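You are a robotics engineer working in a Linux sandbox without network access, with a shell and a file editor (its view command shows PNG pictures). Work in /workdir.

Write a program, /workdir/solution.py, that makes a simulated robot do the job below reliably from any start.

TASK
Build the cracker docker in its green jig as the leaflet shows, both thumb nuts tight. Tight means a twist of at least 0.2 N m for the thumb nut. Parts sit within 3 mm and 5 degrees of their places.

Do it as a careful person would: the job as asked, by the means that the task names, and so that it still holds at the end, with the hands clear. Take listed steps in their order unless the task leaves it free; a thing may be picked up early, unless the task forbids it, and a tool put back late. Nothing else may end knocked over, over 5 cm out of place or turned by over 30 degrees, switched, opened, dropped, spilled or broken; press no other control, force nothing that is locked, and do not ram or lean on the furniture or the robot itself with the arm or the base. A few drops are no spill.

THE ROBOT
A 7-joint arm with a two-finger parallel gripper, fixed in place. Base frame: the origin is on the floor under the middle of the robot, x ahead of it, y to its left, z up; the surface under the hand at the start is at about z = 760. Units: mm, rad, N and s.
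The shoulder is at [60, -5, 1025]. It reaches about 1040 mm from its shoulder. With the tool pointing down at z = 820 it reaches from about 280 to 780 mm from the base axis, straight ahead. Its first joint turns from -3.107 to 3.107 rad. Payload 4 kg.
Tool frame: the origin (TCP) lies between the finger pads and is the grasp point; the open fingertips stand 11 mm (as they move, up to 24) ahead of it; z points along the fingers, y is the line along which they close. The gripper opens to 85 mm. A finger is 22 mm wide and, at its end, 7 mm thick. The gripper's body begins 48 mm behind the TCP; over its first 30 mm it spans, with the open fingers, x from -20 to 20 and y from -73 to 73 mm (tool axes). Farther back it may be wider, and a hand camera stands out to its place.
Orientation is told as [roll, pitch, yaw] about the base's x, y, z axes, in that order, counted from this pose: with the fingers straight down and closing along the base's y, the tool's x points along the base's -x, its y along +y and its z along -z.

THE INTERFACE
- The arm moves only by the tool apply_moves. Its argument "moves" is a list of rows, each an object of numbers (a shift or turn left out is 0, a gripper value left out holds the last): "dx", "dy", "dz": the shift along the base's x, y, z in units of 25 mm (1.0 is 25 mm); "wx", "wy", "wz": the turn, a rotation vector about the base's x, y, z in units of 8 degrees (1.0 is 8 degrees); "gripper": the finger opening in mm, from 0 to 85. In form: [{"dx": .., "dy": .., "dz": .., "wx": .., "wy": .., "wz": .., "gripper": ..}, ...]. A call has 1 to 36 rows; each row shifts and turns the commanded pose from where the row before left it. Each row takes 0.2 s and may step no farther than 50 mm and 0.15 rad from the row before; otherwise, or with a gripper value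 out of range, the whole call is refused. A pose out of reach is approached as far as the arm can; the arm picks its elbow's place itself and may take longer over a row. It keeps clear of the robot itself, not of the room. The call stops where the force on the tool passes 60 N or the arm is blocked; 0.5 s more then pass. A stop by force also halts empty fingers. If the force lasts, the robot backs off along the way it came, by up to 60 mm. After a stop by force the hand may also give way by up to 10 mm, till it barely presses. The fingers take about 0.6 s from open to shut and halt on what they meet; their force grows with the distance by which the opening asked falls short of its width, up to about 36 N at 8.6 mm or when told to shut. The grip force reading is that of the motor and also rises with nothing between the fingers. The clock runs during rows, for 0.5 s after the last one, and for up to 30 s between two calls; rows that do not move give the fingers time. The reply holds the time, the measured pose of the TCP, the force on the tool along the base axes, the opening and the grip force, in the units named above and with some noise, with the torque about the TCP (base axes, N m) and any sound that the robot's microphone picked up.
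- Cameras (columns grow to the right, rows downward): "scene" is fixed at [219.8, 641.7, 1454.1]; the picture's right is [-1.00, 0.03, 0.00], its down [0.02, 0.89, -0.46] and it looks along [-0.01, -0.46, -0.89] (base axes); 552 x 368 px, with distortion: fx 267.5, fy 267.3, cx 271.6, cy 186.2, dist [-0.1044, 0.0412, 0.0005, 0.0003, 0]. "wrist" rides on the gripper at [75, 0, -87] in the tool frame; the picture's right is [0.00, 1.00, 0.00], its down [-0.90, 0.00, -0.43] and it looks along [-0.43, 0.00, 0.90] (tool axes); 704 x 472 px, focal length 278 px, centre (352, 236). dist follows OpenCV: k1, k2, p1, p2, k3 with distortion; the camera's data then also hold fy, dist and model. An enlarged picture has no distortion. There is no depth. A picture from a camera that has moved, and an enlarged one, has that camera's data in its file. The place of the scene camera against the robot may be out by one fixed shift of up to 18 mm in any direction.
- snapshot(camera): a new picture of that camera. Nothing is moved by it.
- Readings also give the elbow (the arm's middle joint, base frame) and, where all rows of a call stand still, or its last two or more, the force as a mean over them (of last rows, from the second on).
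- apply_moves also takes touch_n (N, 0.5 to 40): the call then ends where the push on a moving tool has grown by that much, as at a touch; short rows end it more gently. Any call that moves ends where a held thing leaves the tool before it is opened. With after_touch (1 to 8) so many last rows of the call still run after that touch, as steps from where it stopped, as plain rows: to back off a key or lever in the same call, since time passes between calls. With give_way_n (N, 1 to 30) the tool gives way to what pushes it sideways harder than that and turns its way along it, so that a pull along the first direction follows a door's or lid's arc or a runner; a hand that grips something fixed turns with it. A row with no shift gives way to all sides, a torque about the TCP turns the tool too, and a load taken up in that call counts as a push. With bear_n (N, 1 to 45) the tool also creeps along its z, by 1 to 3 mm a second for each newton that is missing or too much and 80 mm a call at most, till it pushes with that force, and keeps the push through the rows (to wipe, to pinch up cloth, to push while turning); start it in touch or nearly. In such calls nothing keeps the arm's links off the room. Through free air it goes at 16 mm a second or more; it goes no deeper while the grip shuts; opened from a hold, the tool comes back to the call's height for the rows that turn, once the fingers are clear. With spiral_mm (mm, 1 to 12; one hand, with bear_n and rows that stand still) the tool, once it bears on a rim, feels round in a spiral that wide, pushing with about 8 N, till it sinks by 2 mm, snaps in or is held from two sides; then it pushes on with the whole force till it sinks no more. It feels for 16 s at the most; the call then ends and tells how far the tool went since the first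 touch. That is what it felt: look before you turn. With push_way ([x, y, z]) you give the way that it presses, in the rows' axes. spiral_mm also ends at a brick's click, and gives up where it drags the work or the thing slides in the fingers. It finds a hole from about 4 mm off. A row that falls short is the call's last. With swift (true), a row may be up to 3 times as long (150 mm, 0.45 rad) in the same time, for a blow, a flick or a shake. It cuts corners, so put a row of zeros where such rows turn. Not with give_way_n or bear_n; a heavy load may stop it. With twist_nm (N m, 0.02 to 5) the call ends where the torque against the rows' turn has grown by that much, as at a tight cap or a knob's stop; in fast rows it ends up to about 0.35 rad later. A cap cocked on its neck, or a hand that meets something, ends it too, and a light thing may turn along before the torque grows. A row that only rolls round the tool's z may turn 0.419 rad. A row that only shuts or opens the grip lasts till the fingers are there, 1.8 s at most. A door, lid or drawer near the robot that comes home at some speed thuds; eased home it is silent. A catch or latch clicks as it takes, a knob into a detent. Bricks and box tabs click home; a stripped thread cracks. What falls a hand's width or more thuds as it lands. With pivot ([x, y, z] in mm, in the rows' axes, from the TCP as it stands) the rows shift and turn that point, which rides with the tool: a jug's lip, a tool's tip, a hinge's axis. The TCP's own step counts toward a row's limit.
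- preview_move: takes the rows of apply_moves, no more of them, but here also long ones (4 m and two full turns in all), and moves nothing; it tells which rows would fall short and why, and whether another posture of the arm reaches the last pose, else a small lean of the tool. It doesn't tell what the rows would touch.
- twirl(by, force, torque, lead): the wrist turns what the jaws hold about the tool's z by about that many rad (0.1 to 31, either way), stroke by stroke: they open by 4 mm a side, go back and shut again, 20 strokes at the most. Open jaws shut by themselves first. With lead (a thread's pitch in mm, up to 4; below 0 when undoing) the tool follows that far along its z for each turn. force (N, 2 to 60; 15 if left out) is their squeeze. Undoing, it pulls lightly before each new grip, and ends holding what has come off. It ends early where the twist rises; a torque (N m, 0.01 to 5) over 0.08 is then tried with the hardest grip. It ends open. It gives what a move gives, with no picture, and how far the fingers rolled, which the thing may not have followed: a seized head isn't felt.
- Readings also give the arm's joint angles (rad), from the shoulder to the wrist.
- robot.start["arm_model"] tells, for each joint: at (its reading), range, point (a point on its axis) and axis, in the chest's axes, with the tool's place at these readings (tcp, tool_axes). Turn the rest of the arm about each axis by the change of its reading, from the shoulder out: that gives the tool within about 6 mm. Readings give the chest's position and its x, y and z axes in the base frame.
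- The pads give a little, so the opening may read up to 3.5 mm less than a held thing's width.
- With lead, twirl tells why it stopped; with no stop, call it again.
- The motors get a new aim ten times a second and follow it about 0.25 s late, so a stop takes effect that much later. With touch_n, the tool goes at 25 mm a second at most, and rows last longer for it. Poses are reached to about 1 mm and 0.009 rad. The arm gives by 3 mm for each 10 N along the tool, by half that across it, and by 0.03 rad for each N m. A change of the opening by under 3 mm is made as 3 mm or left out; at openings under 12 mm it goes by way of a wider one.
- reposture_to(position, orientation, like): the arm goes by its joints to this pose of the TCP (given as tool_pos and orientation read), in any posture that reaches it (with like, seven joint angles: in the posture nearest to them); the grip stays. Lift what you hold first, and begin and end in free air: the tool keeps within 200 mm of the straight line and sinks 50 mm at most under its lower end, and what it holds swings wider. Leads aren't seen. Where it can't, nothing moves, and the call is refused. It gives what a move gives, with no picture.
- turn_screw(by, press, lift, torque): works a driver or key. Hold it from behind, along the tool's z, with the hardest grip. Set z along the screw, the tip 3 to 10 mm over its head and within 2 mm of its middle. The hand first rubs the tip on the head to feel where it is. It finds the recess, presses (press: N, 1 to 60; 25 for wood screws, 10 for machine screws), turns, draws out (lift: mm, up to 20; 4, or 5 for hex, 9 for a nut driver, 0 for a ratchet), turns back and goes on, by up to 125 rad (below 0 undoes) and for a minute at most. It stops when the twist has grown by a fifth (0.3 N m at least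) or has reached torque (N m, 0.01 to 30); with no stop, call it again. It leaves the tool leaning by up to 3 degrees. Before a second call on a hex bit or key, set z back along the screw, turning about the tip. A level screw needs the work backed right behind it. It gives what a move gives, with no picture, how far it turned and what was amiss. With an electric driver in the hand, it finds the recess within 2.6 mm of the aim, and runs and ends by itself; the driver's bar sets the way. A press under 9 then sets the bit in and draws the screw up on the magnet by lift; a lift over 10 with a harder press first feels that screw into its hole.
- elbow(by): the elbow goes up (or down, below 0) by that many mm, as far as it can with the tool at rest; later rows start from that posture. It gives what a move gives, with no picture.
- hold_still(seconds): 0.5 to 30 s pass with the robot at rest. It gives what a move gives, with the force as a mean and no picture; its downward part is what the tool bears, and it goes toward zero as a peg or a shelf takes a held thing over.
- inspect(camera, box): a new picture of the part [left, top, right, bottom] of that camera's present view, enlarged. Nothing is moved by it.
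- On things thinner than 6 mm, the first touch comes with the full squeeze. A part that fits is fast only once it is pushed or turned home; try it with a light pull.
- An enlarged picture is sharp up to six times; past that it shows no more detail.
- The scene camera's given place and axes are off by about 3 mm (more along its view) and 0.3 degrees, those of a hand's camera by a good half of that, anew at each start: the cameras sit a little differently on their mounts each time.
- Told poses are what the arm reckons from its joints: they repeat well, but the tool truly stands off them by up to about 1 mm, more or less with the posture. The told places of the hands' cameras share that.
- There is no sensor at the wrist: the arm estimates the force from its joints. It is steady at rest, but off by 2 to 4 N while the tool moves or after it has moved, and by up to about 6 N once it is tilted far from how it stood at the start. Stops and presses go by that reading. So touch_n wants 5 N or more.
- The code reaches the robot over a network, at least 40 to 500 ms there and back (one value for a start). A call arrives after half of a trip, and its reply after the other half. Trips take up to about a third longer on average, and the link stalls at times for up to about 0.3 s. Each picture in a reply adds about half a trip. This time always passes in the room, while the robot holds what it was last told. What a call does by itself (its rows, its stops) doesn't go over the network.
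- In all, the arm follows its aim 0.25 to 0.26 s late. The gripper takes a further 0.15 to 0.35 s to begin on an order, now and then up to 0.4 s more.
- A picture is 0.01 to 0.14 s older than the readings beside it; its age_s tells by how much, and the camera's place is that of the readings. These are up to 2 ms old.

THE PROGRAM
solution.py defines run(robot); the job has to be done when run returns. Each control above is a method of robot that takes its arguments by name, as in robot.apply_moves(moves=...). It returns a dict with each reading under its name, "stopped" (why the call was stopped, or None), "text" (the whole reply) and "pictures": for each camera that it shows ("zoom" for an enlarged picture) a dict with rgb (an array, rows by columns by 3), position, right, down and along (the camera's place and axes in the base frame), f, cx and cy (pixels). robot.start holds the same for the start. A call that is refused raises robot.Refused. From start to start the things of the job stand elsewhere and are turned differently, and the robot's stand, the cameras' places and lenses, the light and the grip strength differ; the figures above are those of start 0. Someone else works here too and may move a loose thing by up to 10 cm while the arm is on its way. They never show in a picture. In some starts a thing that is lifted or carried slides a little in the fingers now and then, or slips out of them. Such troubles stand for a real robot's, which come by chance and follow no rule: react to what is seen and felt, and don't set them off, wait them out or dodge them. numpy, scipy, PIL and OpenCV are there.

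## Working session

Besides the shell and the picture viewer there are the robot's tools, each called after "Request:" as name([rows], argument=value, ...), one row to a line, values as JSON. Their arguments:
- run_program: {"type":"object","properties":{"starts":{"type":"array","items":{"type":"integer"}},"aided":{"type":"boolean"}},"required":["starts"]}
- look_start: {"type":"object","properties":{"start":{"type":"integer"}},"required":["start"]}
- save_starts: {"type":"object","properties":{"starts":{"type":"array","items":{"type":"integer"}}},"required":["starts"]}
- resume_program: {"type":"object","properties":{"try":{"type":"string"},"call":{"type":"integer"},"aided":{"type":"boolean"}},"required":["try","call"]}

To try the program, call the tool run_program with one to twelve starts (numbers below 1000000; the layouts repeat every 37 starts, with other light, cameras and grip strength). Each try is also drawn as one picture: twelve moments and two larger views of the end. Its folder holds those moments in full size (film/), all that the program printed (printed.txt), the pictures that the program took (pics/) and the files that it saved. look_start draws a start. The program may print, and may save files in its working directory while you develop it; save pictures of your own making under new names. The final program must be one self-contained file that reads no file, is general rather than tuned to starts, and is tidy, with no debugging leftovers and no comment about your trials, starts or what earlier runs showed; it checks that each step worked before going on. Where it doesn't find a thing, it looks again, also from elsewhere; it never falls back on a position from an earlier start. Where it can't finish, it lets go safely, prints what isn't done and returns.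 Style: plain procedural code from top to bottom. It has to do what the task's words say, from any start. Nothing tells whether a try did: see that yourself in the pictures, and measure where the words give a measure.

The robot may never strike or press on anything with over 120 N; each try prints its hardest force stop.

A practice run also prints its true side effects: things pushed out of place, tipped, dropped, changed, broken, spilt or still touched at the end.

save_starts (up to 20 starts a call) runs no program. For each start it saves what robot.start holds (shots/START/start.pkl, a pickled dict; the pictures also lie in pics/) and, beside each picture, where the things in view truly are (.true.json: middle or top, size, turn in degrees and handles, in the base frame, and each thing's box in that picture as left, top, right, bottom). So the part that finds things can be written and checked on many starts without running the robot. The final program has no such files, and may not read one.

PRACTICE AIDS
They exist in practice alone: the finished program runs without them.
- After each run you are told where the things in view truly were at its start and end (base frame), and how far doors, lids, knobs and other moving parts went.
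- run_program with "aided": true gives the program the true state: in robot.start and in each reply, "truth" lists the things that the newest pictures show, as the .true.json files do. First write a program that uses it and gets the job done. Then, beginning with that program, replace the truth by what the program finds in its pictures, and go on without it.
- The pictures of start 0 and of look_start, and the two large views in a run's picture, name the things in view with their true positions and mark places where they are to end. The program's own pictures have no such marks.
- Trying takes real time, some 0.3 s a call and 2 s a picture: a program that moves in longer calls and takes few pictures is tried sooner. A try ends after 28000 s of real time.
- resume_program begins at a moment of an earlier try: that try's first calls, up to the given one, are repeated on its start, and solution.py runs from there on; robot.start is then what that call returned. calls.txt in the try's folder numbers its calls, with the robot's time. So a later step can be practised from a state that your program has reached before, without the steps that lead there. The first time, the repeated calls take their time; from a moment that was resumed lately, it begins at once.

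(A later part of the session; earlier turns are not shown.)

View /workdir/view/m_scene_0.png

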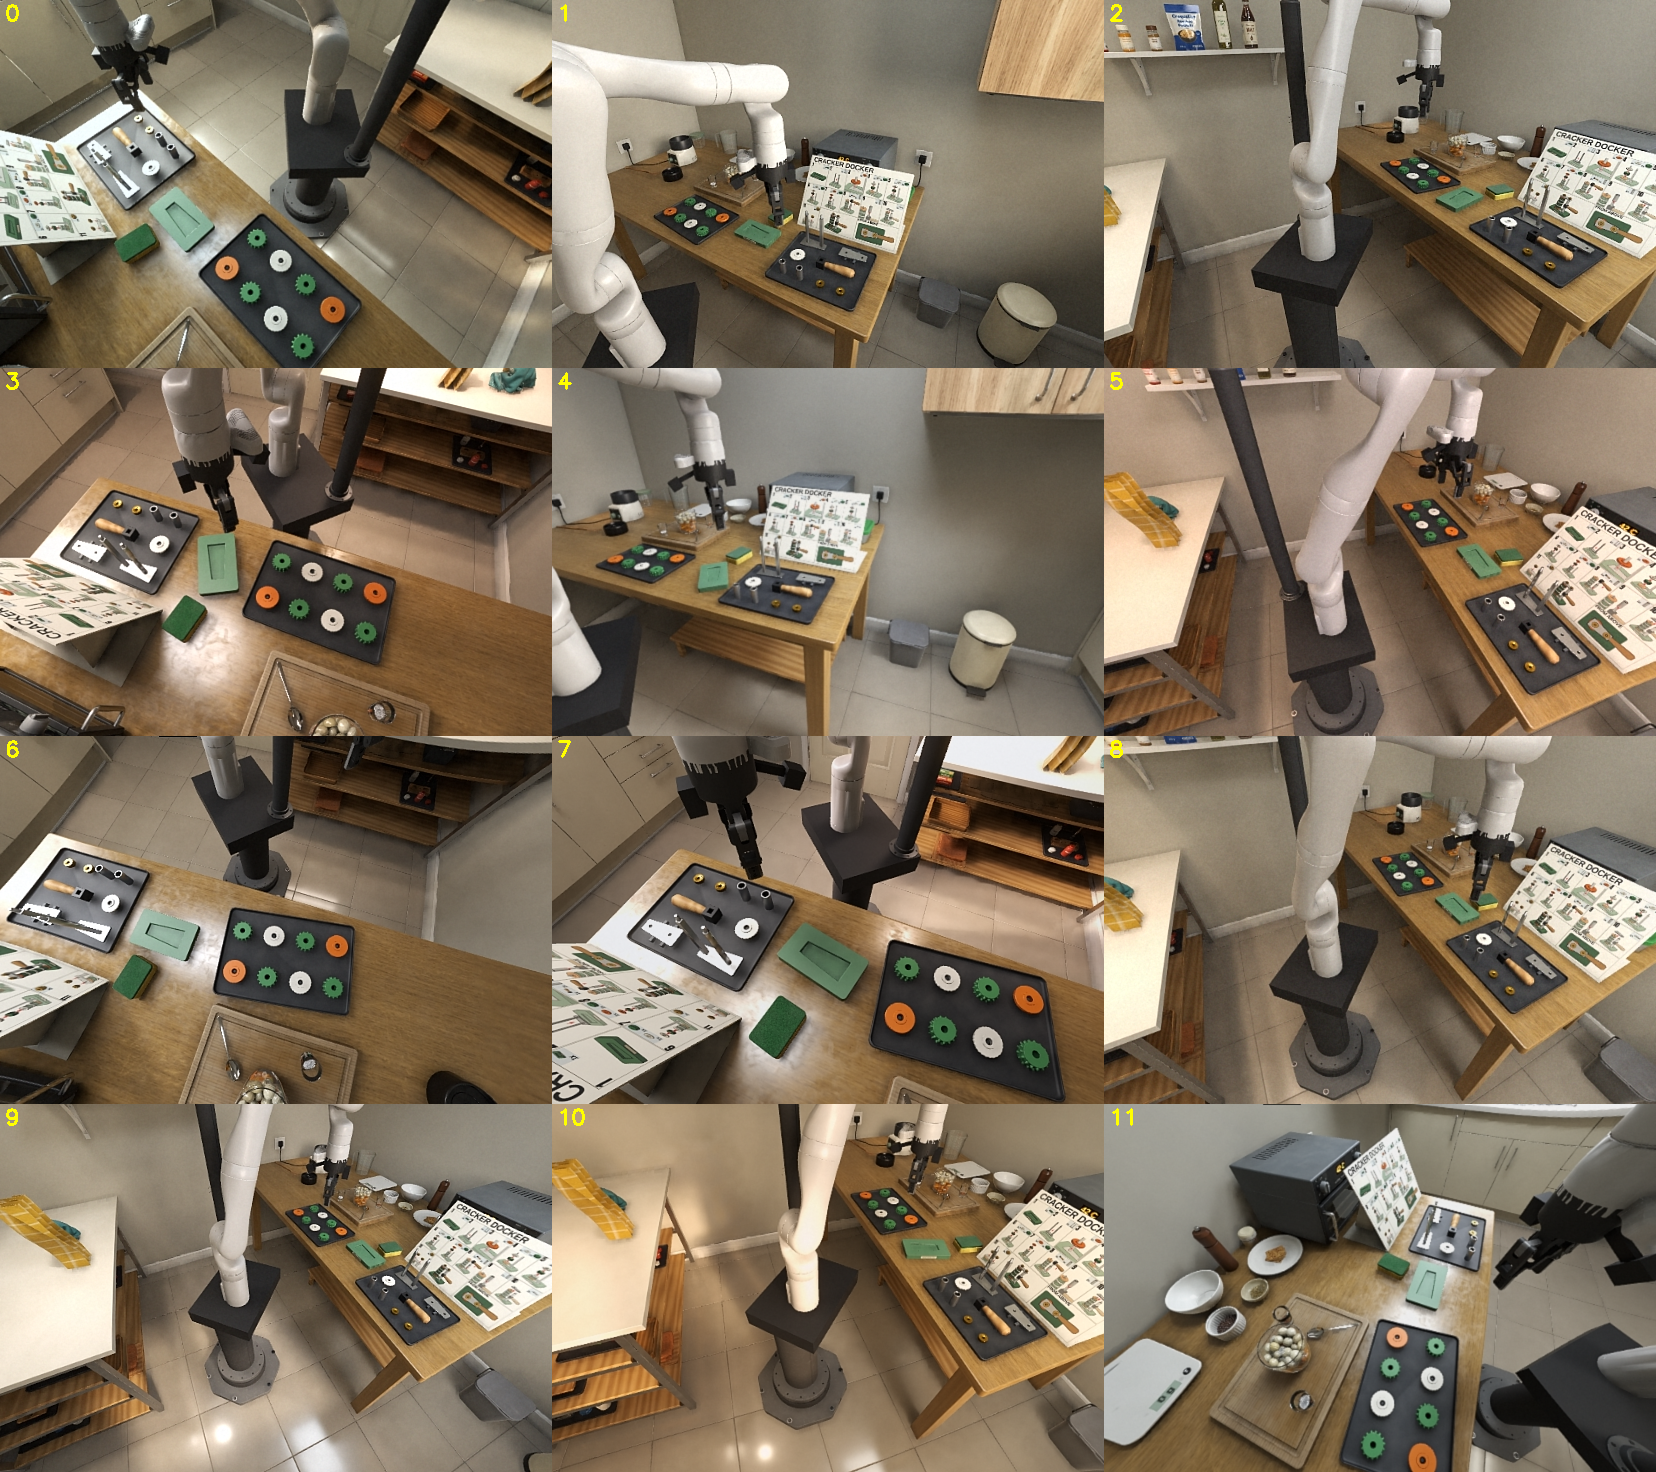

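View /workdir/view/m_wrist_0.png

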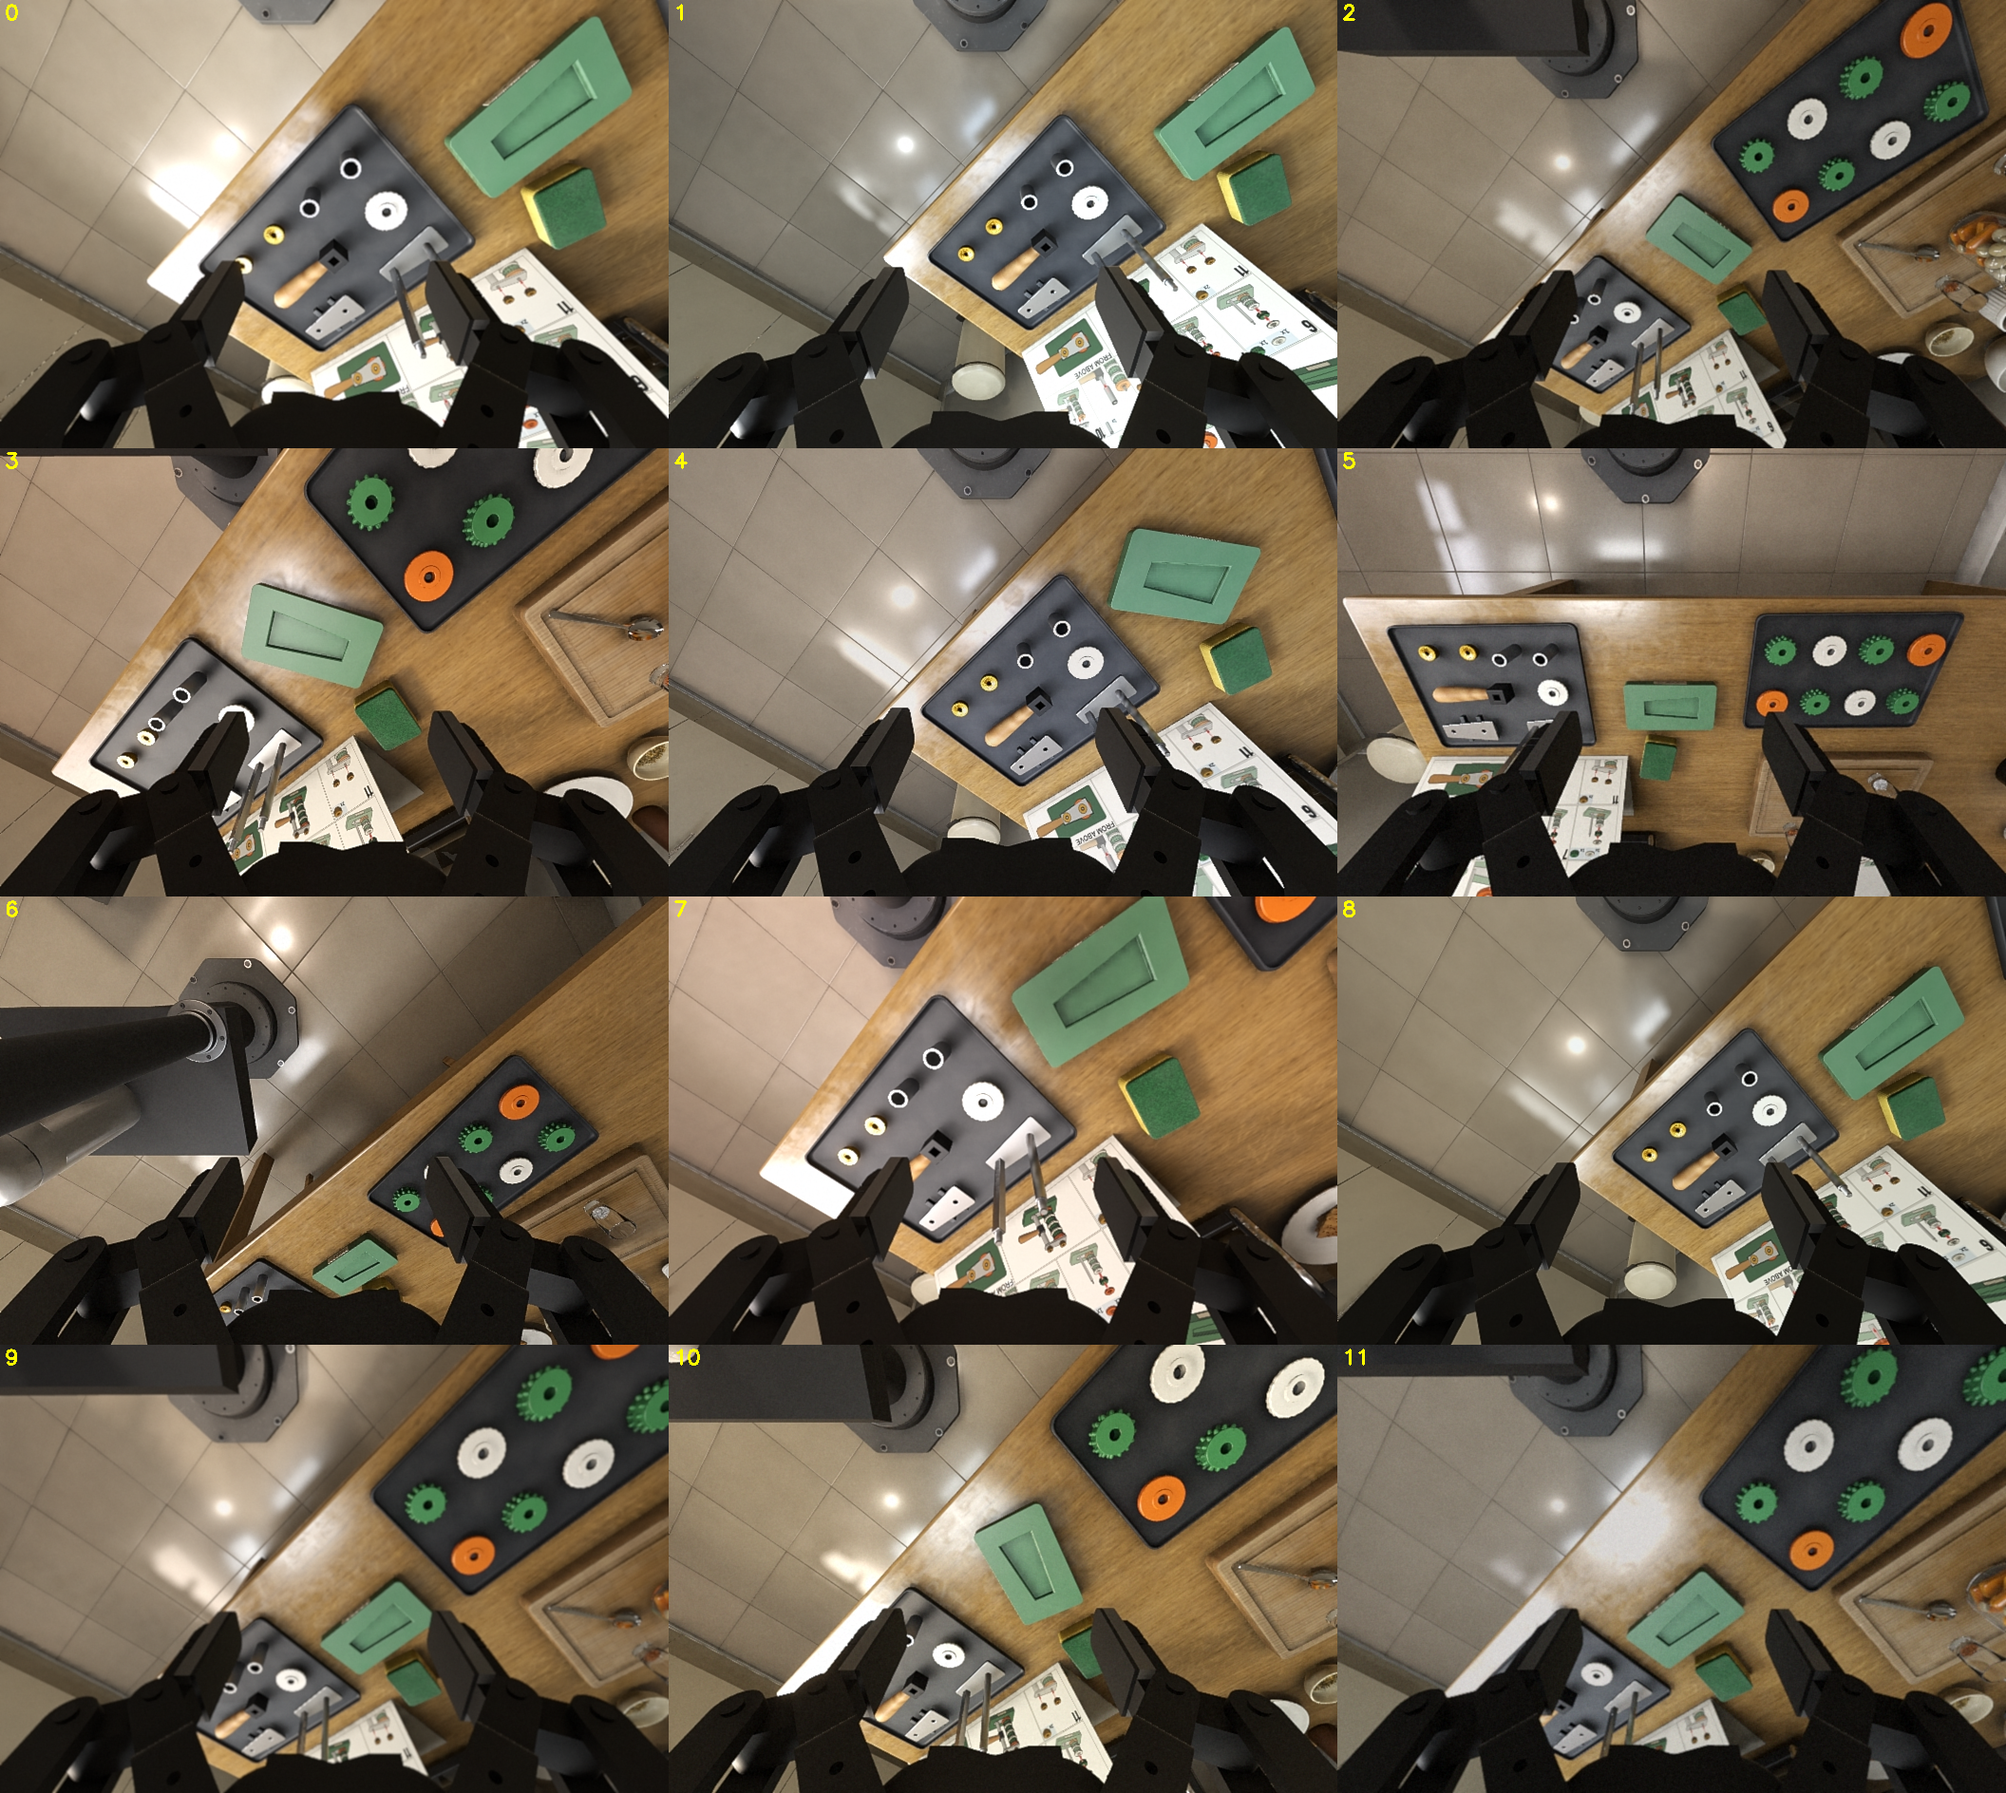

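```bash
cd /workdir; cat > tools/base.py <<'E'
import numpy as np, cv2
from scipy.spatial.transform import Rotation as Rot
R0=np.diag([-1.,1.,-1.])
S={}
def rot(roll=0,pitch=0,yaw=0):
    return Rot.from_euler('xyz',[roll,pitch,yaw]).as_matrix()@R0
def init(robot):
    r=robot.start
    S['p']=np.array(r['tool_pos'],float); S['R']=rot(*r['orientation']); S['g']=85.
def go(robot,p=None,R=None,g=None,step=40.,astep=0.14,still=1,**kw):
    p=S['p'] if p is None else np.array(p,float); R=S['R'] if R is None else R
    if g is not None: S['g']=g
    d=p-S['p']; w=Rot.from_matrix(R@S['R'].T).as_rotvec()
    n=max(1,int(np.ceil(np.linalg.norm(d)/step)),int(np.ceil(np.linalg.norm(w)/astep)))
    row=dict(zip(('dx','dy','dz','wx','wy','wz'),[float(v) for v in np.r_[d/n/25,np.degrees(w)/n/8]]),gripper=S['g'])
    rows=[row]*n+[{'gripper':S['g']}]*still
    while rows:
        r=robot.apply_moves(moves=rows[:36],**kw); rows=rows[36:]
    S['p']=p; S['R']=R
    return r
E
cat tools/base.py > solution.py; cat >> solution.py <<'E'
def run(robot):
    init(robot)
    r=go(robot,[620,170,1030],rot(0,-0.6,np.radians(45)))
    print(r['text'])
    r=robot.snapshot(camera='wrist')
    print(r['text'], r.keys(), r['pictures'].keys())
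    for box in ([150,0,550,300],[200,40,400,180],[330,40,530,180],[200,140,400,280],[330,140,530,280]):
        r=robot.inspect(camera='wrist',box=box)
        print({k:(v if k!='rgb' else v.shape) for k,v in r['pictures']['zoom'].items()})
E
```

```text
(no output)
```

Request:
run_program(starts=[0], aided=true)

```text
start 0: the program ran to its end; ended at 3 s after 7 calls; force stops 0; side effects: none; picture: runs/004_start0/film.png
truly, at the start (base frame, mm): docker jig middle [467.0, 382.0, 770.0], turned -45.0 degrees; docker frame middle [653.0, 269.0, 839.0], turned -45.0 degrees; guide wheel middle [87.0, 618.0, 778.0], turned -45.0 degrees; pin drum middle [144.0, 560.0, 774.0], turned -45.0 degrees; fluted wheel middle [202.0, 502.0, 778.0], turned -45.0 degrees; pin drum middle [260.0, 444.0, 774.0], turned -45.0 degrees; fluted wheel middle [218.0, 634.0, 778.0], turned -45.0 degrees; pin drum middle [160.0, 692.0, 774.0], turned -45.0 degrees; fluted wheel middle [578.0, 224.0, 778.0], turned -45.0 degrees; pin drum middle [276.0, 575.0, 774.0], turned -45.0 degrees; guide wheel middle [334.0, 517.0, 778.0], turned -45.0 degrees; spacer sleeve middle [514.0, 175.0, 789.0], turned -45.0 degrees; spacer sleeve middle [560.0, 129.0, 789.0], turned -45.0 degrees; docker handle middle [682.0, 120.0, 779.0], turned -45.0 degrees; cheek plate middle [766.0, 156.0, 776.0], turned -45.0 degrees; thumb nut middle [613.0, 76.0, 771.0], turned -45.0 degrees
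truly, at the end (base frame, mm): docker jig middle [467.0, 382.0, 770.0], turned -45.0 degrees; docker frame middle [653.0, 269.0, 839.0], turned -45.0 degrees; guide wheel middle [87.0, 618.0, 778.0], turned -45.0 degrees; pin drum middle [144.0, 560.0, 774.0], turned -45.0 degrees; fluted wheel middle [202.0, 502.0, 778.0], turned -45.0 degrees; pin drum middle [260.0, 444.0, 774.0], turned -45.0 degrees; fluted wheel middle [218.0, 634.0, 778.0], turned -45.0 degrees; pin drum middle [160.0, 692.0, 774.0], turned -45.0 degrees; fluted wheel middle [578.0, 224.0, 778.0], turned -45.0 degrees; pin drum middle [276.0, 575.0, 774.0], turned -45.0 degrees; guide wheel middle [334.0, 517.0, 778.0], turned -45.0 degrees; spacer sleeve middle [514.0, 175.0, 789.0], turned -45.0 degrees; spacer sleeve middle [560.0, 129.0, 789.0], turned -45.0 degrees; docker handle middle [682.0, 120.0, 779.0], turned -45.0 degrees; cheek plate middle [766.0, 156.0, 776.0], turned -45.0 degrees; thumb nut middle [613.0, 76.0, 771.0], turned -45.0 degrees
t: 2.5
tool_pos: [620.6, 169.7, 1030.1]
orientation: [0.0, -0.601, 0.787]
contact_force: [1.6, 0.2, -1.4]
moment: [-0.05, 0.14, 0.17]
opening: 85.3
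grasp_force: 0.2
joint angles: [-0.651, 0.815, -1.435, 1.599, 0.857, 0.853, 3.065]
elbow: [293.9, -192.0, 1317.9]
joints allow a turn about the tool's z of: [6.283, -0.175]
chest position: [0.2, 0.0, 1024.7]
chest axes: [[1.0, 0.0, 0.0], [0.0, 1.0, 0.0], [0.0, 0.0, 1.0]]
taken dict_keys(['stopped', 'text', 'taken', 'truth', 'pictures']) dict_keys(['wrist'])
{'position': array([ 542.2,   90.7, 1059.8]), 'right': array([-0.7086,  0.7056,  0.0009]), 'down': array([0.3549, 0.3553, 0.8648]), 'along': array([ 0.6099,  0.6131, -0.5022]), 'f': 437.6, 'cx': 355.1, 'cy': 371.3, 'age_s': 0.026, 'rgb': (472, 704, 3)}
{'position': array([ 542.1,   90.7, 1059.8]), 'right': array([-0.7085,  0.7057,  0.0009]), 'down': array([0.355 , 0.3553, 0.8647]), 'along': array([ 0.61  ,  0.613 , -0.5023]), 'f': 937.8, 'cx': 527.3, 'cy': 660.8, 'age_s': 0.018, 'rgb': (472, 704, 3)}
{'position': array([ 542.1,   90.7, 1059.8]), 'right': array([-0.7085,  0.7058,  0.0008]), 'down': array([0.355 , 0.3554, 0.8647]), 'along': array([ 0.61  ,  0.6129, -0.5024]), 'f': 937.8, 'cx': 89.0, 'cy': 660.8, 'age_s': 0.035, 'rgb': (472, 704, 3)}
{'position': array([ 542.1,   90.7, 1059.9]), 'right': array([-7.084e-01,  7.058e-01,  7.000e-04]), 'down': array([0.355 , 0.3554, 0.8647]), 'along': array([ 0.61  ,  0.6128, -0.5024]), 'f': 937.8, 'cx': 527.3, 'cy': 323.7, 'age_s': 0.028, 'rgb': (472, 704, 3)}
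{'position': array([ 542.1,   90.7, 1059.9]), 'right': array([-7.084e-01,  7.058e-01,  7.000e-04]), 'down': array([0.355 , 0.3555, 0.8646]), 'along': array([ 0.6101,  0.6128, -0.5024]), 'f': 937.8, 'cx': 89.0, 'cy': 323.7, 'age_s': 0.034, 'rgb': (472, 704, 3)}
```

```bash
cd /workdir; ls -R runs/004_start0; cat runs/004_start0/calls.txt | cut -c1-300
```

```text
runs/004_start0:
calls.txt
film
film.png
pics
printed.txt
solution.py

runs/004_start0/film:
00_0s.png
01_0s.png
02_0s.png
03_0s.png
04_0s.png
05_0s.png
06_3s.png
07_3s.png
08_3s.png
09_3s.png
10_3s.png
11_3s.png

runs/004_start0/pics:
000_scene.json
000_scene.png
000_wrist.json
000_wrist.png
002_wrist.json
002_wrist.png
003_zoom.json
003_zoom.png
004_zoom.json
004_zoom.png
005_zoom.json
005_zoom.png
006_zoom.json
006_zoom.png
007_zoom.json
007_zoom.png
1 2.5 s apply_moves
2 2.6 s snapshot
3 2.8 s inspect
4 2.9 s inspect
5 3.1 s inspect
6 3.2 s inspect
7 3.4 s inspect
```

View /workdir/runs/004_start0/pics/002_wrist.png

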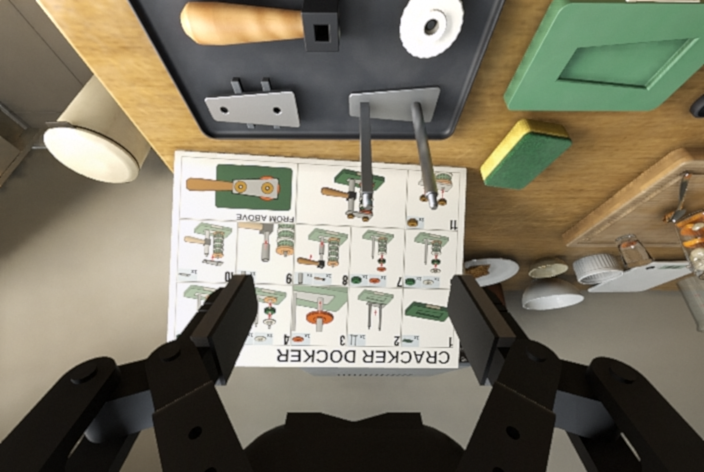

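```bash
cd /workdir; cat tools/base.py > solution.py; cat >> solution.py <<'E'
def run(robot):
    init(robot)
    r=go(robot,[700,250,1120],rot(0,-0.75,np.radians(45)))
    print(r['text'])
    r=robot.snapshot(camera='wrist')
    k=0
    for y in (40,110,180,250):
        for x in (140,245,350,455):
            r=robot.inspect(camera='wrist',box=[x-6,y-4,x+111,y+74])
E
```

```text
(no output)
```

Request:
run_program(starts=[0])

```text
start 0: the program ran to its end; ended at 5 s after 18 calls; force stops 0; side effects: none; picture: runs/005_start0/film.png
truly, at the start (base frame, mm): docker jig middle [467.0, 382.0, 770.0], turned -45.0 degrees; docker frame middle [653.0, 269.0, 839.0], turned -45.0 degrees; guide wheel middle [87.0, 618.0, 778.0], turned -45.0 degrees; pin drum middle [144.0, 560.0, 774.0], turned -45.0 degrees; fluted wheel middle [202.0, 502.0, 778.0], turned -45.0 degrees; pin drum middle [260.0, 444.0, 774.0], turned -45.0 degrees; fluted wheel middle [218.0, 634.0, 778.0], turned -45.0 degrees; pin drum middle [160.0, 692.0, 774.0], turned -45.0 degrees; fluted wheel middle [578.0, 224.0, 778.0], turned -45.0 degrees; pin drum middle [276.0, 575.0, 774.0], turned -45.0 degrees; guide wheel middle [334.0, 517.0, 778.0], turned -45.0 degrees; spacer sleeve middle [514.0, 175.0, 789.0], turned -45.0 degrees; spacer sleeve middle [560.0, 129.0, 789.0], turned -45.0 degrees; docker handle middle [682.0, 120.0, 779.0], turned -45.0 degrees; cheek plate middle [766.0, 156.0, 776.0], turned -45.0 degrees; thumb nut middle [613.0, 76.0, 771.0], turned -45.0 degrees
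truly, at the end (base frame, mm): docker jig middle [467.0, 382.0, 770.0], turned -45.0 degrees; docker frame middle [653.0, 269.0, 839.0], turned -45.0 degrees; guide wheel middle [87.0, 618.0, 778.0], turned -45.0 degrees; pin drum middle [144.0, 560.0, 774.0], turned -45.0 degrees; fluted wheel middle [202.0, 502.0, 778.0], turned -45.0 degrees; pin drum middle [260.0, 444.0, 774.0], turned -45.0 degrees; fluted wheel middle [218.0, 634.0, 778.0], turned -45.0 degrees; pin drum middle [160.0, 692.0, 774.0], turned -45.0 degrees; fluted wheel middle [578.0, 224.0, 778.0], turned -45.0 degrees; pin drum middle [276.0, 575.0, 774.0], turned -45.0 degrees; guide wheel middle [334.0, 517.0, 778.0], turned -45.0 degrees; spacer sleeve middle [514.0, 175.0, 789.0], turned -45.0 degrees; spacer sleeve middle [560.0, 129.0, 789.0], turned -45.0 degrees; docker handle middle [682.0, 120.0, 779.0], turned -45.0 degrees; cheek plate middle [766.0, 156.0, 776.0], turned -45.0 degrees; thumb nut middle [613.0, 76.0, 771.0], turned -45.0 degrees
t: 2.5
tool_pos: [700.4, 249.5, 1119.5]
orientation: [0.002, -0.752, 0.783]
contact_force: [3.0, 1.3, -2.8]
moment: [-0.08, 0.2, 0.21]
opening: 85.3
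grasp_force: 0.2
joint angles: [-0.407, 0.878, -1.475, 1.246, 0.939, 0.955, 3.06]
elbow: [348.9, -137.0, 1297.9]
joints allow a turn about the tool's z of: [6.283, 0.0]
chest position: [0.2, 0.0, 1024.7]
chest axes: [[1.0, 0.0, 0.0], [0.0, 1.0, 0.0], [0.0, 0.0, 1.0]]
```

```bash
cd /workdir; cat > tools/stitch.py <<'E'
import sys,glob,json,cv2,numpy as np
d=sys.argv[1]
F=278.2*6
M=np.zeros((472*6,704*6,3),np.uint8)
for f in sorted(glob.glob(d+'/pics/*zoom.png')):
    im=cv2.imread(f); j=json.load(open(f[:-3]+'json'))
    s=F/j['f']
    A=np.array([[s,0,352*6-j['cx']*s],[0,s,236*6-j['cy']*s]])
    w=cv2.warpAffine(im,A,(M.shape[1],M.shape[0])); m=cv2.warpAffine(np.ones(im.shape[:2],np.uint8),A,(M.shape[1],M.shape[0]),flags=cv2.INTER_NEAREST)
    m=cv2.erode(m,np.ones((5,5)))
    M[m>0]=w[m>0]
ys,xs=np.nonzero(M.sum(2))
M=M[ys.min():ys.max(),xs.min():xs.max()][::-1,::-1]
cv2.imwrite('view/leaflet.png',M); print(M.shape)
E
python3 tools/stitch.py runs/005_start0
```

```text
(1726, 2587, 3)
```

View /workdir/view/leaflet.png

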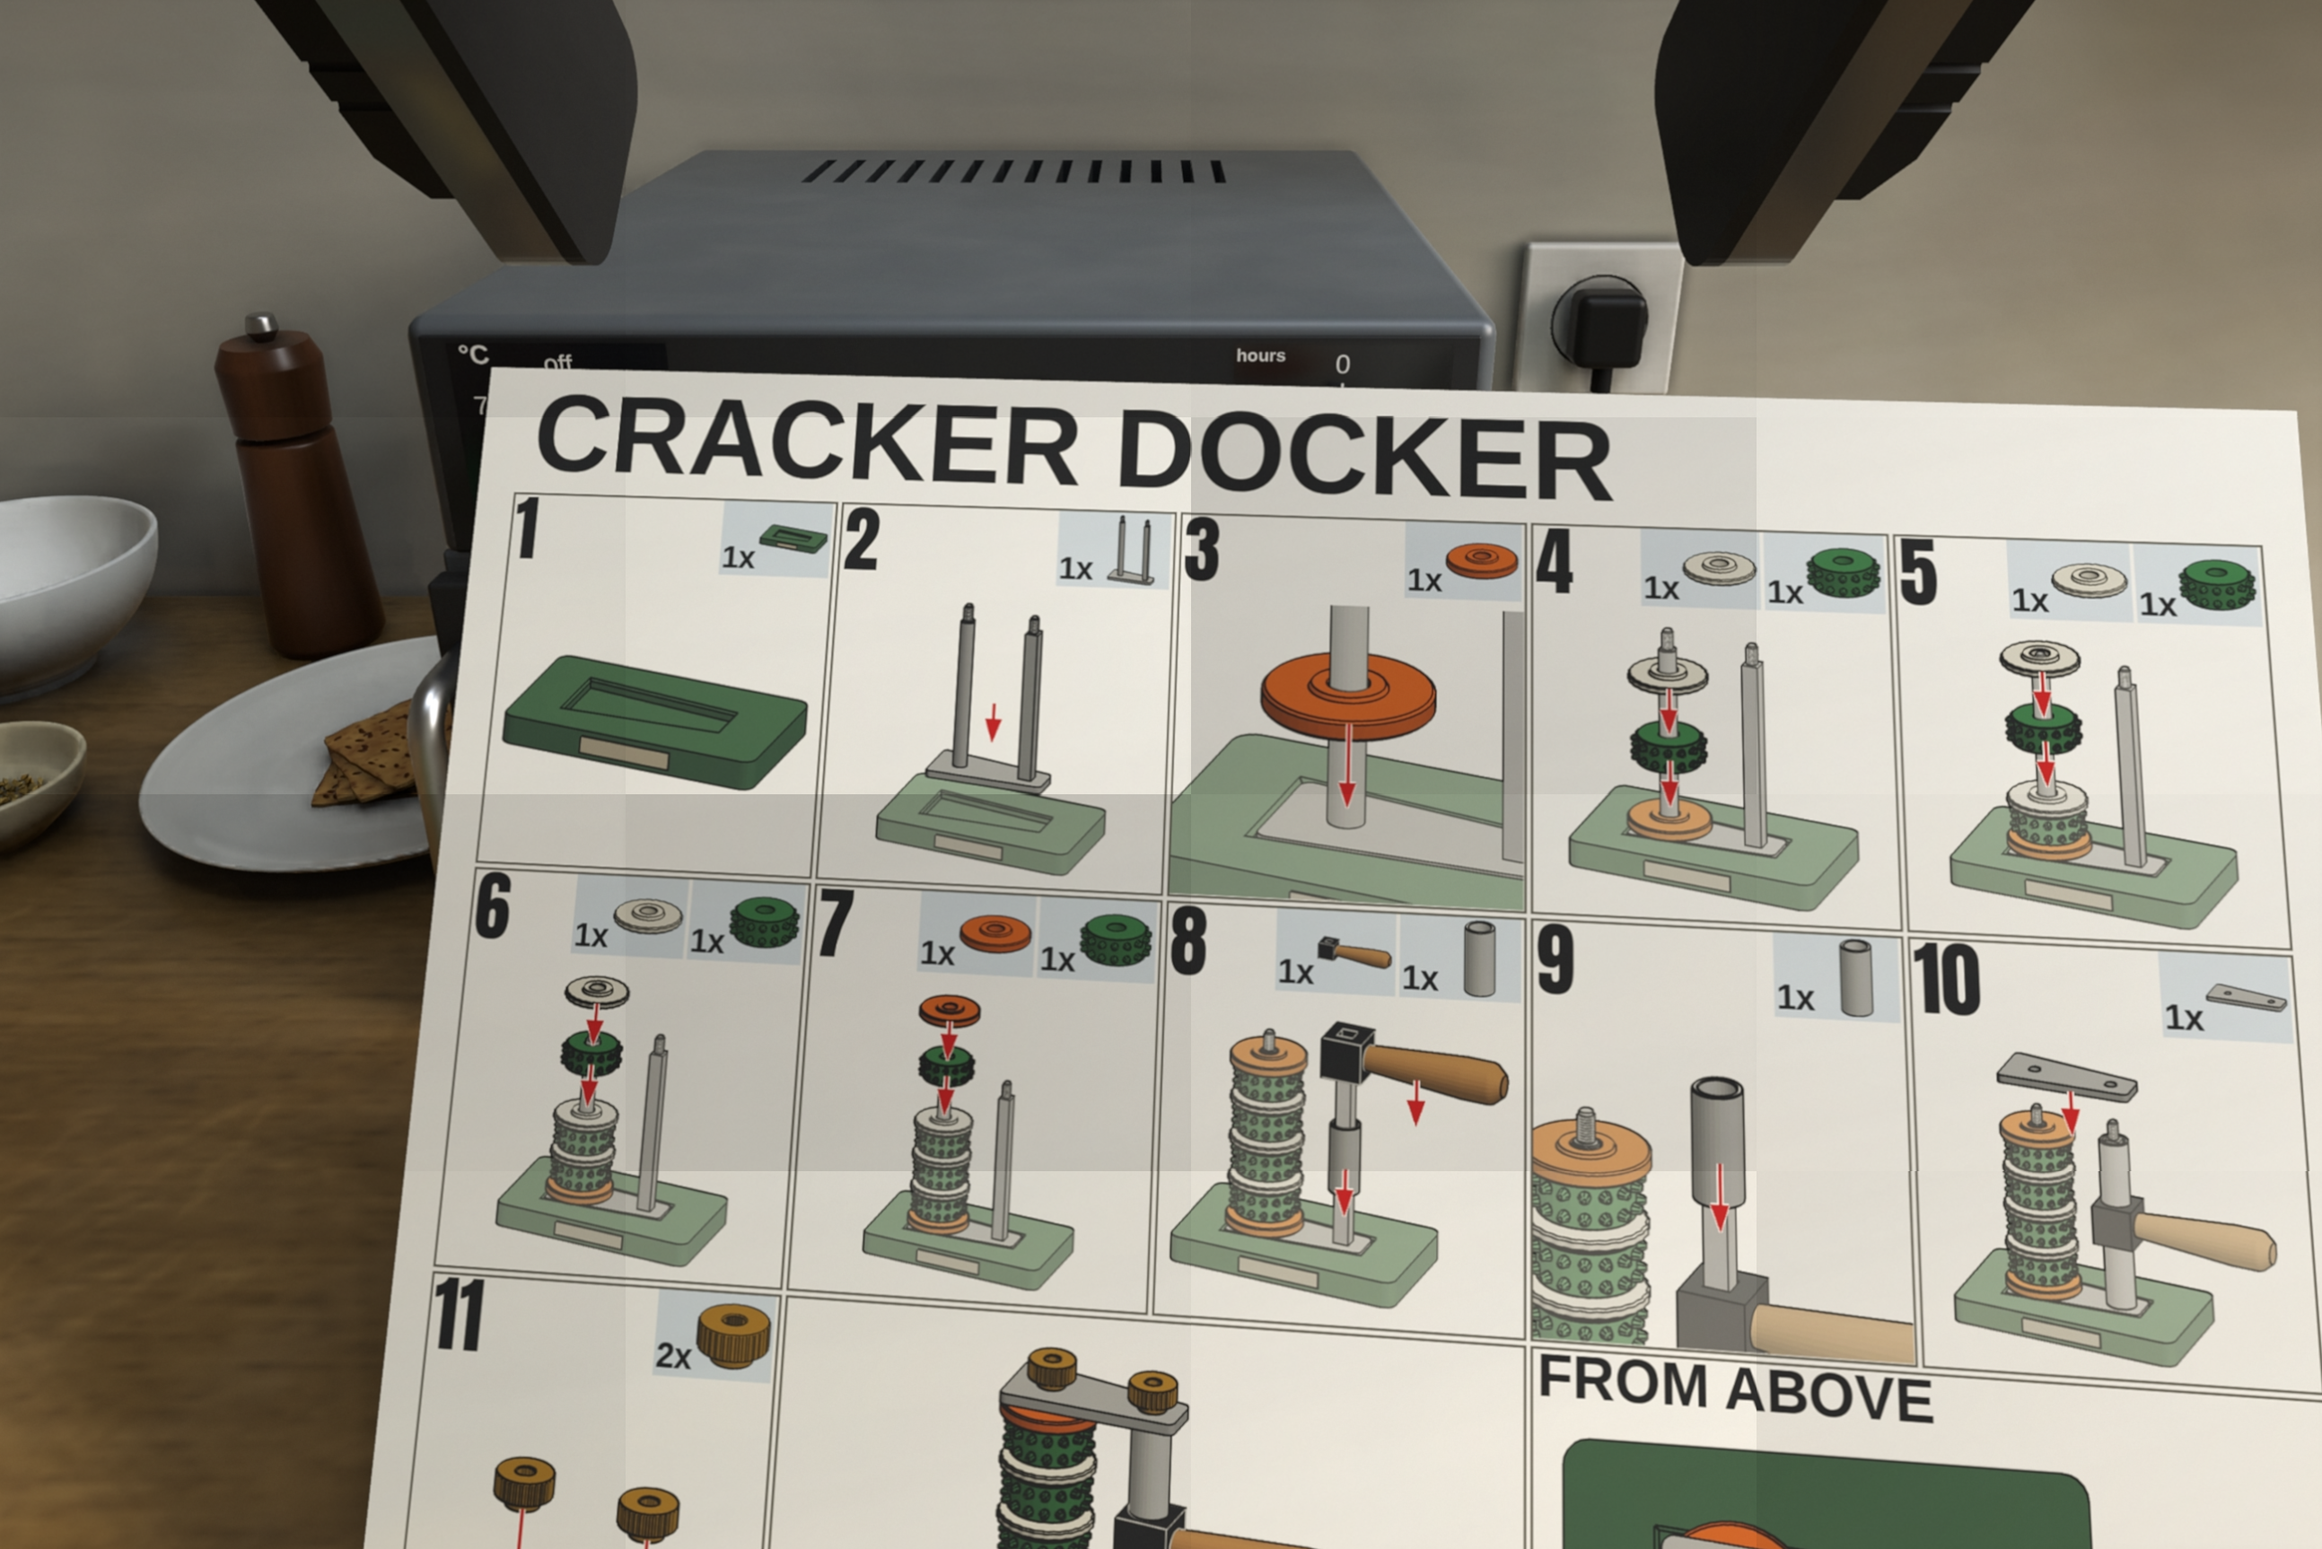

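```bash
cd /workdir; cat >> tools/base.py <<'E'
def proj(pic,P):
    d=np.asarray(P,float)-pic['position']
    z=d@pic['along']
    return np.stack([pic['cx']+pic['f']*(d@pic['right'])/z,pic['cy']+pic['f']*(d@pic['down'])/z],-1)
def cam_now():
    R=S['R']; 
    return dict(position=S['p']+R@[75,0,-87],right=R@[0,1,0],down=R@[-.9041,0,-.4273],along=R@[-.4273,0,.9041],f=278.2,cx=352,cy=236)
def zoom(robot,P,half):
    c=cam_now(); u,v=proj(c,P); d=(np.array(P)-c['position'])@c['along']
    h=max(39.5,half*278.2/d); w=h*704/472
    u=np.clip(u,w,704-w); v=np.clip(v,h,472-h)
    return robot.inspect(camera='wrist',box=[float(u-w),float(v-h),float(u+w),float(v+h)])['pictures']['zoom']
E
cat tools/base.py > solution.py; cat >> solution.py <<'E'
def run(robot):
    init(robot)
    Y=np.radians(45)
    r=go(robot,[690,240,1020],rot(0,-0.3,Y))
    r=robot.snapshot(camera='wrist')
    for y in (110,180,250):
        for x in (140,245,350,455):
            r=robot.inspect(camera='wrist',box=[x-6,y-4,x+111,y+74])
E
```

```text
(no output)
```

Request:
run_program(starts=[0], aided=true)

```text
start 0: the program ran to its end; ended at 5 s after 14 calls; force stops 0; side effects: none; picture: runs/006_start0/film.png
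truly, at the start (base frame, mm): docker jig middle [467.0, 382.0, 770.0], turned -45.0 degrees; docker frame middle [653.0, 269.0, 839.0], turned -45.0 degrees; guide wheel middle [87.0, 618.0, 778.0], turned -45.0 degrees; pin drum middle [144.0, 560.0, 774.0], turned -45.0 degrees; fluted wheel middle [202.0, 502.0, 778.0], turned -45.0 degrees; pin drum middle [260.0, 444.0, 774.0], turned -45.0 degrees; fluted wheel middle [218.0, 634.0, 778.0], turned -45.0 degrees; pin drum middle [160.0, 692.0, 774.0], turned -45.0 degrees; fluted wheel middle [578.0, 224.0, 778.0], turned -45.0 degrees; pin drum middle [276.0, 575.0, 774.0], turned -45.0 degrees; guide wheel middle [334.0, 517.0, 778.0], turned -45.0 degrees; spacer sleeve middle [514.0, 175.0, 789.0], turned -45.0 degrees; spacer sleeve middle [560.0, 129.0, 789.0], turned -45.0 degrees; docker handle middle [682.0, 120.0, 779.0], turned -45.0 degrees; cheek plate middle [766.0, 156.0, 776.0], turned -45.0 degrees; thumb nut middle [613.0, 76.0, 771.0], turned -45.0 degrees
truly, at the end (base frame, mm): docker jig middle [467.0, 382.0, 770.0], turned -45.0 degrees; docker frame middle [653.0, 269.0, 839.0], turned -45.0 degrees; guide wheel middle [87.0, 618.0, 778.0], turned -45.0 degrees; pin drum middle [144.0, 560.0, 774.0], turned -45.0 degrees; fluted wheel middle [202.0, 502.0, 778.0], turned -45.0 degrees; pin drum middle [260.0, 444.0, 774.0], turned -45.0 degrees; fluted wheel middle [218.0, 634.0, 778.0], turned -45.0 degrees; pin drum middle [160.0, 692.0, 774.0], turned -45.0 degrees; fluted wheel middle [578.0, 224.0, 778.0], turned -45.0 degrees; pin drum middle [276.0, 575.0, 774.0], turned -45.0 degrees; guide wheel middle [334.0, 517.0, 778.0], turned -45.0 degrees; spacer sleeve middle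 [514.0, 175.0, 789.0], turned -45.0 degrees; spacer sleeve middle [560.0, 129.0, 789.0], turned -45.0 degrees; docker handle middle [682.0, 120.0, 779.0], turned -45.0 degrees; cheek plate middle [766.0, 156.0, 776.0], turned -45.0 degrees; thumb nut middle [613.0, 76.0, 771.0], turned -45.0 degrees
```

```bash
cd /workdir; python3 tools/stitch.py runs/006_start0; python3 -c "
import cv2
im=cv2.imread('view/leaflet.png'); cv2.imwrite('view/leaflet2.png',cv2.resize(im,None,fx=.6,fy=.6,interpolation=cv2.INTER_AREA))"
```

```text
(1305, 2587, 3)
```

View /workdir/view/leaflet2.png

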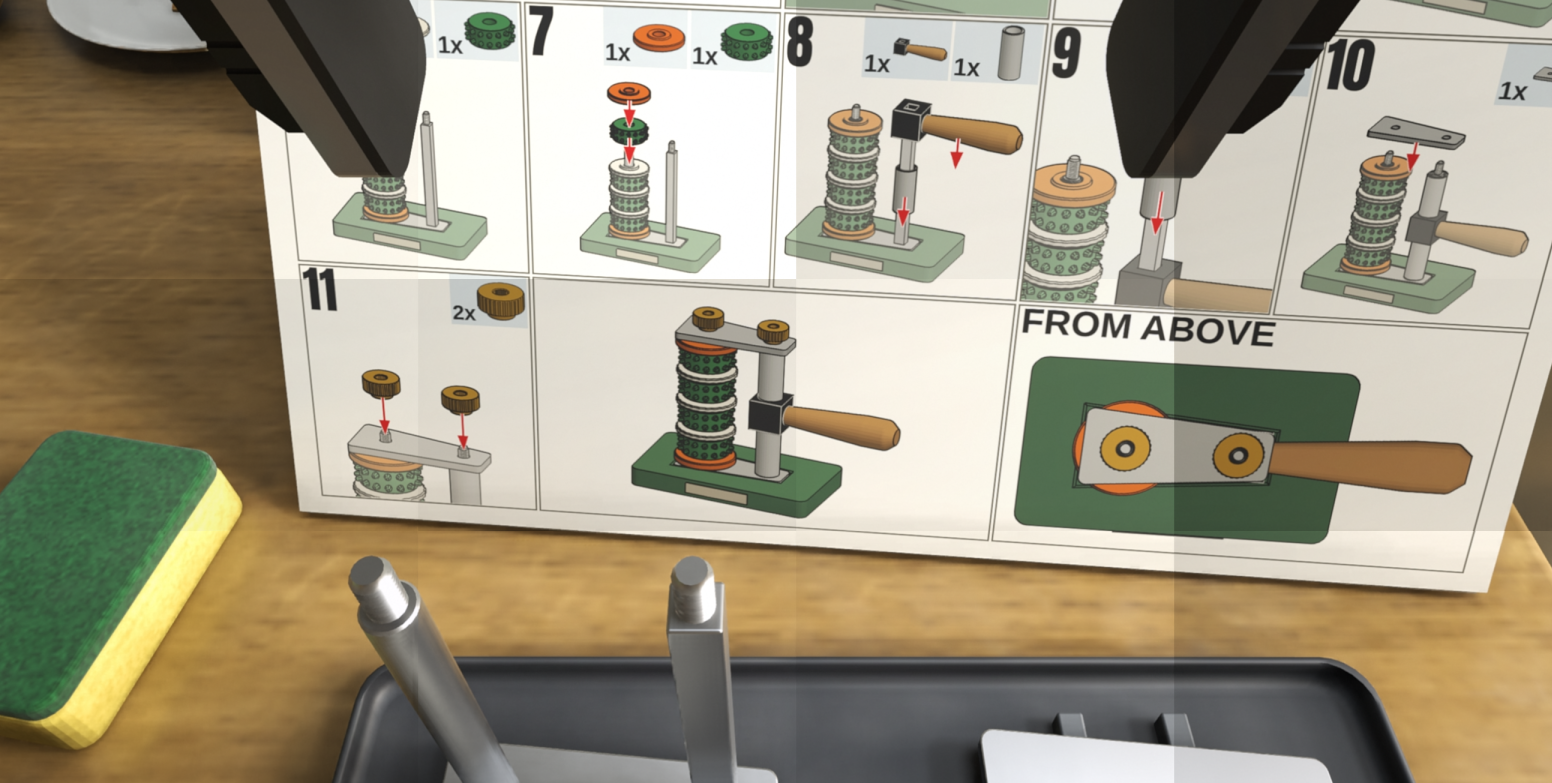

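```bash
cd /workdir; cat tools/base.py > solution.py; cat >> solution.py <<'E'
def run(robot):
    init(robot)
    Y=np.radians(45); fw=np.array([np.cos(Y),np.sin(Y),0])
    R=rot(0,0,Y)
    def nadir(P,z,half,back=0):
        P=np.array(P,float)
        t=P+fw*(75-back); t[2]=z
        go(robot,[*S['p'][:2],max(z,S['p'][2])],R,still=0)
        go(robot,[*t[:2],S['p'][2]],R,still=0)
        go(robot,t,R,still=2)
        zoom(robot,P,half)
    go(robot,[519,157,960],R)
    nadir([653,269,770],960,45)
    nadir([653,269,900],960,40,back=70)
    nadir([766,156,779],960,40)
    nadir([682,120,779],960,50)
    nadir([613,76,779],860,20)
    nadir([560,129,814],860,20)
    nadir([578,224,783],960,35)
    nadir([467,382,780],880,65)
    nadir([334,517,783],840,32)
    nadir([260,444,783],840,32)
    nadir([202,502,783],840,32)
    # slanted views
    def slant(P,z,dist,half,pitch=-0.5):
        P=np.array(P,float)
        t=P-fw*dist; t[2]=z
        go(robot,[*S['p'][:2],max(z,S['p'][2],880)],still=0)
        go(robot,[*t[:2],S['p'][2]],rot(0,pitch,Y),still=0)
        go(robot,t,still=2)
        zoom(robot,P,half)
    slant([202,502,775],815,60,30)
    slant([260,444,775],815,60,30)
    slant([334,517,775],825,70,30)
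    slant([467,382,775],815,100,55)
    slant([613,76,775],815,50,20)
    slant([560,129,790],840,60,35)
    slant([682,120,779],840,90,55)
    slant([766,156,779],850,90,40)
    slant([653,269,900],930,60,30)
    slant([653,269,770],880,100,45)
E
```

```text
(no output)
```

Request:
run_program(starts=[0], aided=true)

```text
start 0: the program ran to its end; ended at 82 s after 85 calls; force stops 0; side effects: none; picture: runs/007_start0/film.png
truly, at the start (base frame, mm): docker jig middle [467.0, 382.0, 770.0], turned -45.0 degrees; docker frame middle [653.0, 269.0, 839.0], turned -45.0 degrees; guide wheel middle [87.0, 618.0, 778.0], turned -45.0 degrees; pin drum middle [144.0, 560.0, 774.0], turned -45.0 degrees; fluted wheel middle [202.0, 502.0, 778.0], turned -45.0 degrees; pin drum middle [260.0, 444.0, 774.0], turned -45.0 degrees; fluted wheel middle [218.0, 634.0, 778.0], turned -45.0 degrees; pin drum middle [160.0, 692.0, 774.0], turned -45.0 degrees; fluted wheel middle [578.0, 224.0, 778.0], turned -45.0 degrees; pin drum middle [276.0, 575.0, 774.0], turned -45.0 degrees; guide wheel middle [334.0, 517.0, 778.0], turned -45.0 degrees; spacer sleeve middle [514.0, 175.0, 789.0], turned -45.0 degrees; spacer sleeve middle [560.0, 129.0, 789.0], turned -45.0 degrees; docker handle middle [682.0, 120.0, 779.0], turned -45.0 degrees; cheek plate middle [766.0, 156.0, 776.0], turned -45.0 degrees; thumb nut middle [613.0, 76.0, 771.0], turned -45.0 degrees
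truly, at the end (base frame, mm): docker jig middle [467.0, 382.0, 770.0], turned -45.0 degrees; docker frame middle [653.0, 269.0, 839.0], turned -45.0 degrees; guide wheel middle [87.0, 618.0, 778.0], turned -45.0 degrees; pin drum middle [144.0, 560.0, 774.0], turned -45.0 degrees; fluted wheel middle [202.0, 502.0, 778.0], turned -45.0 degrees; pin drum middle [260.0, 444.0, 774.0], turned -45.0 degrees; fluted wheel middle [218.0, 634.0, 778.0], turned -45.0 degrees; pin drum middle [160.0, 692.0, 774.0], turned -45.0 degrees; fluted wheel middle [578.0, 224.0, 778.0], turned -45.0 degrees; pin drum middle [276.0, 575.0, 774.0], turned -45.0 degrees; guide wheel middle [334.0, 517.0, 778.0], turned -45.0 degrees; spacer sleeve middle [514.0, 175.0, 789.0], turned -45.0 degrees; spacer sleeve middle [560.0, 129.0, 789.0], turned -45.0 degrees; docker handle middle [682.0, 120.0, 779.0], turned -45.0 degrees; cheek plate middle [766.0, 156.0, 776.0], turned -45.0 degrees; thumb nut middle [613.0, 76.0, 771.0], turned -45.0 degrees
```

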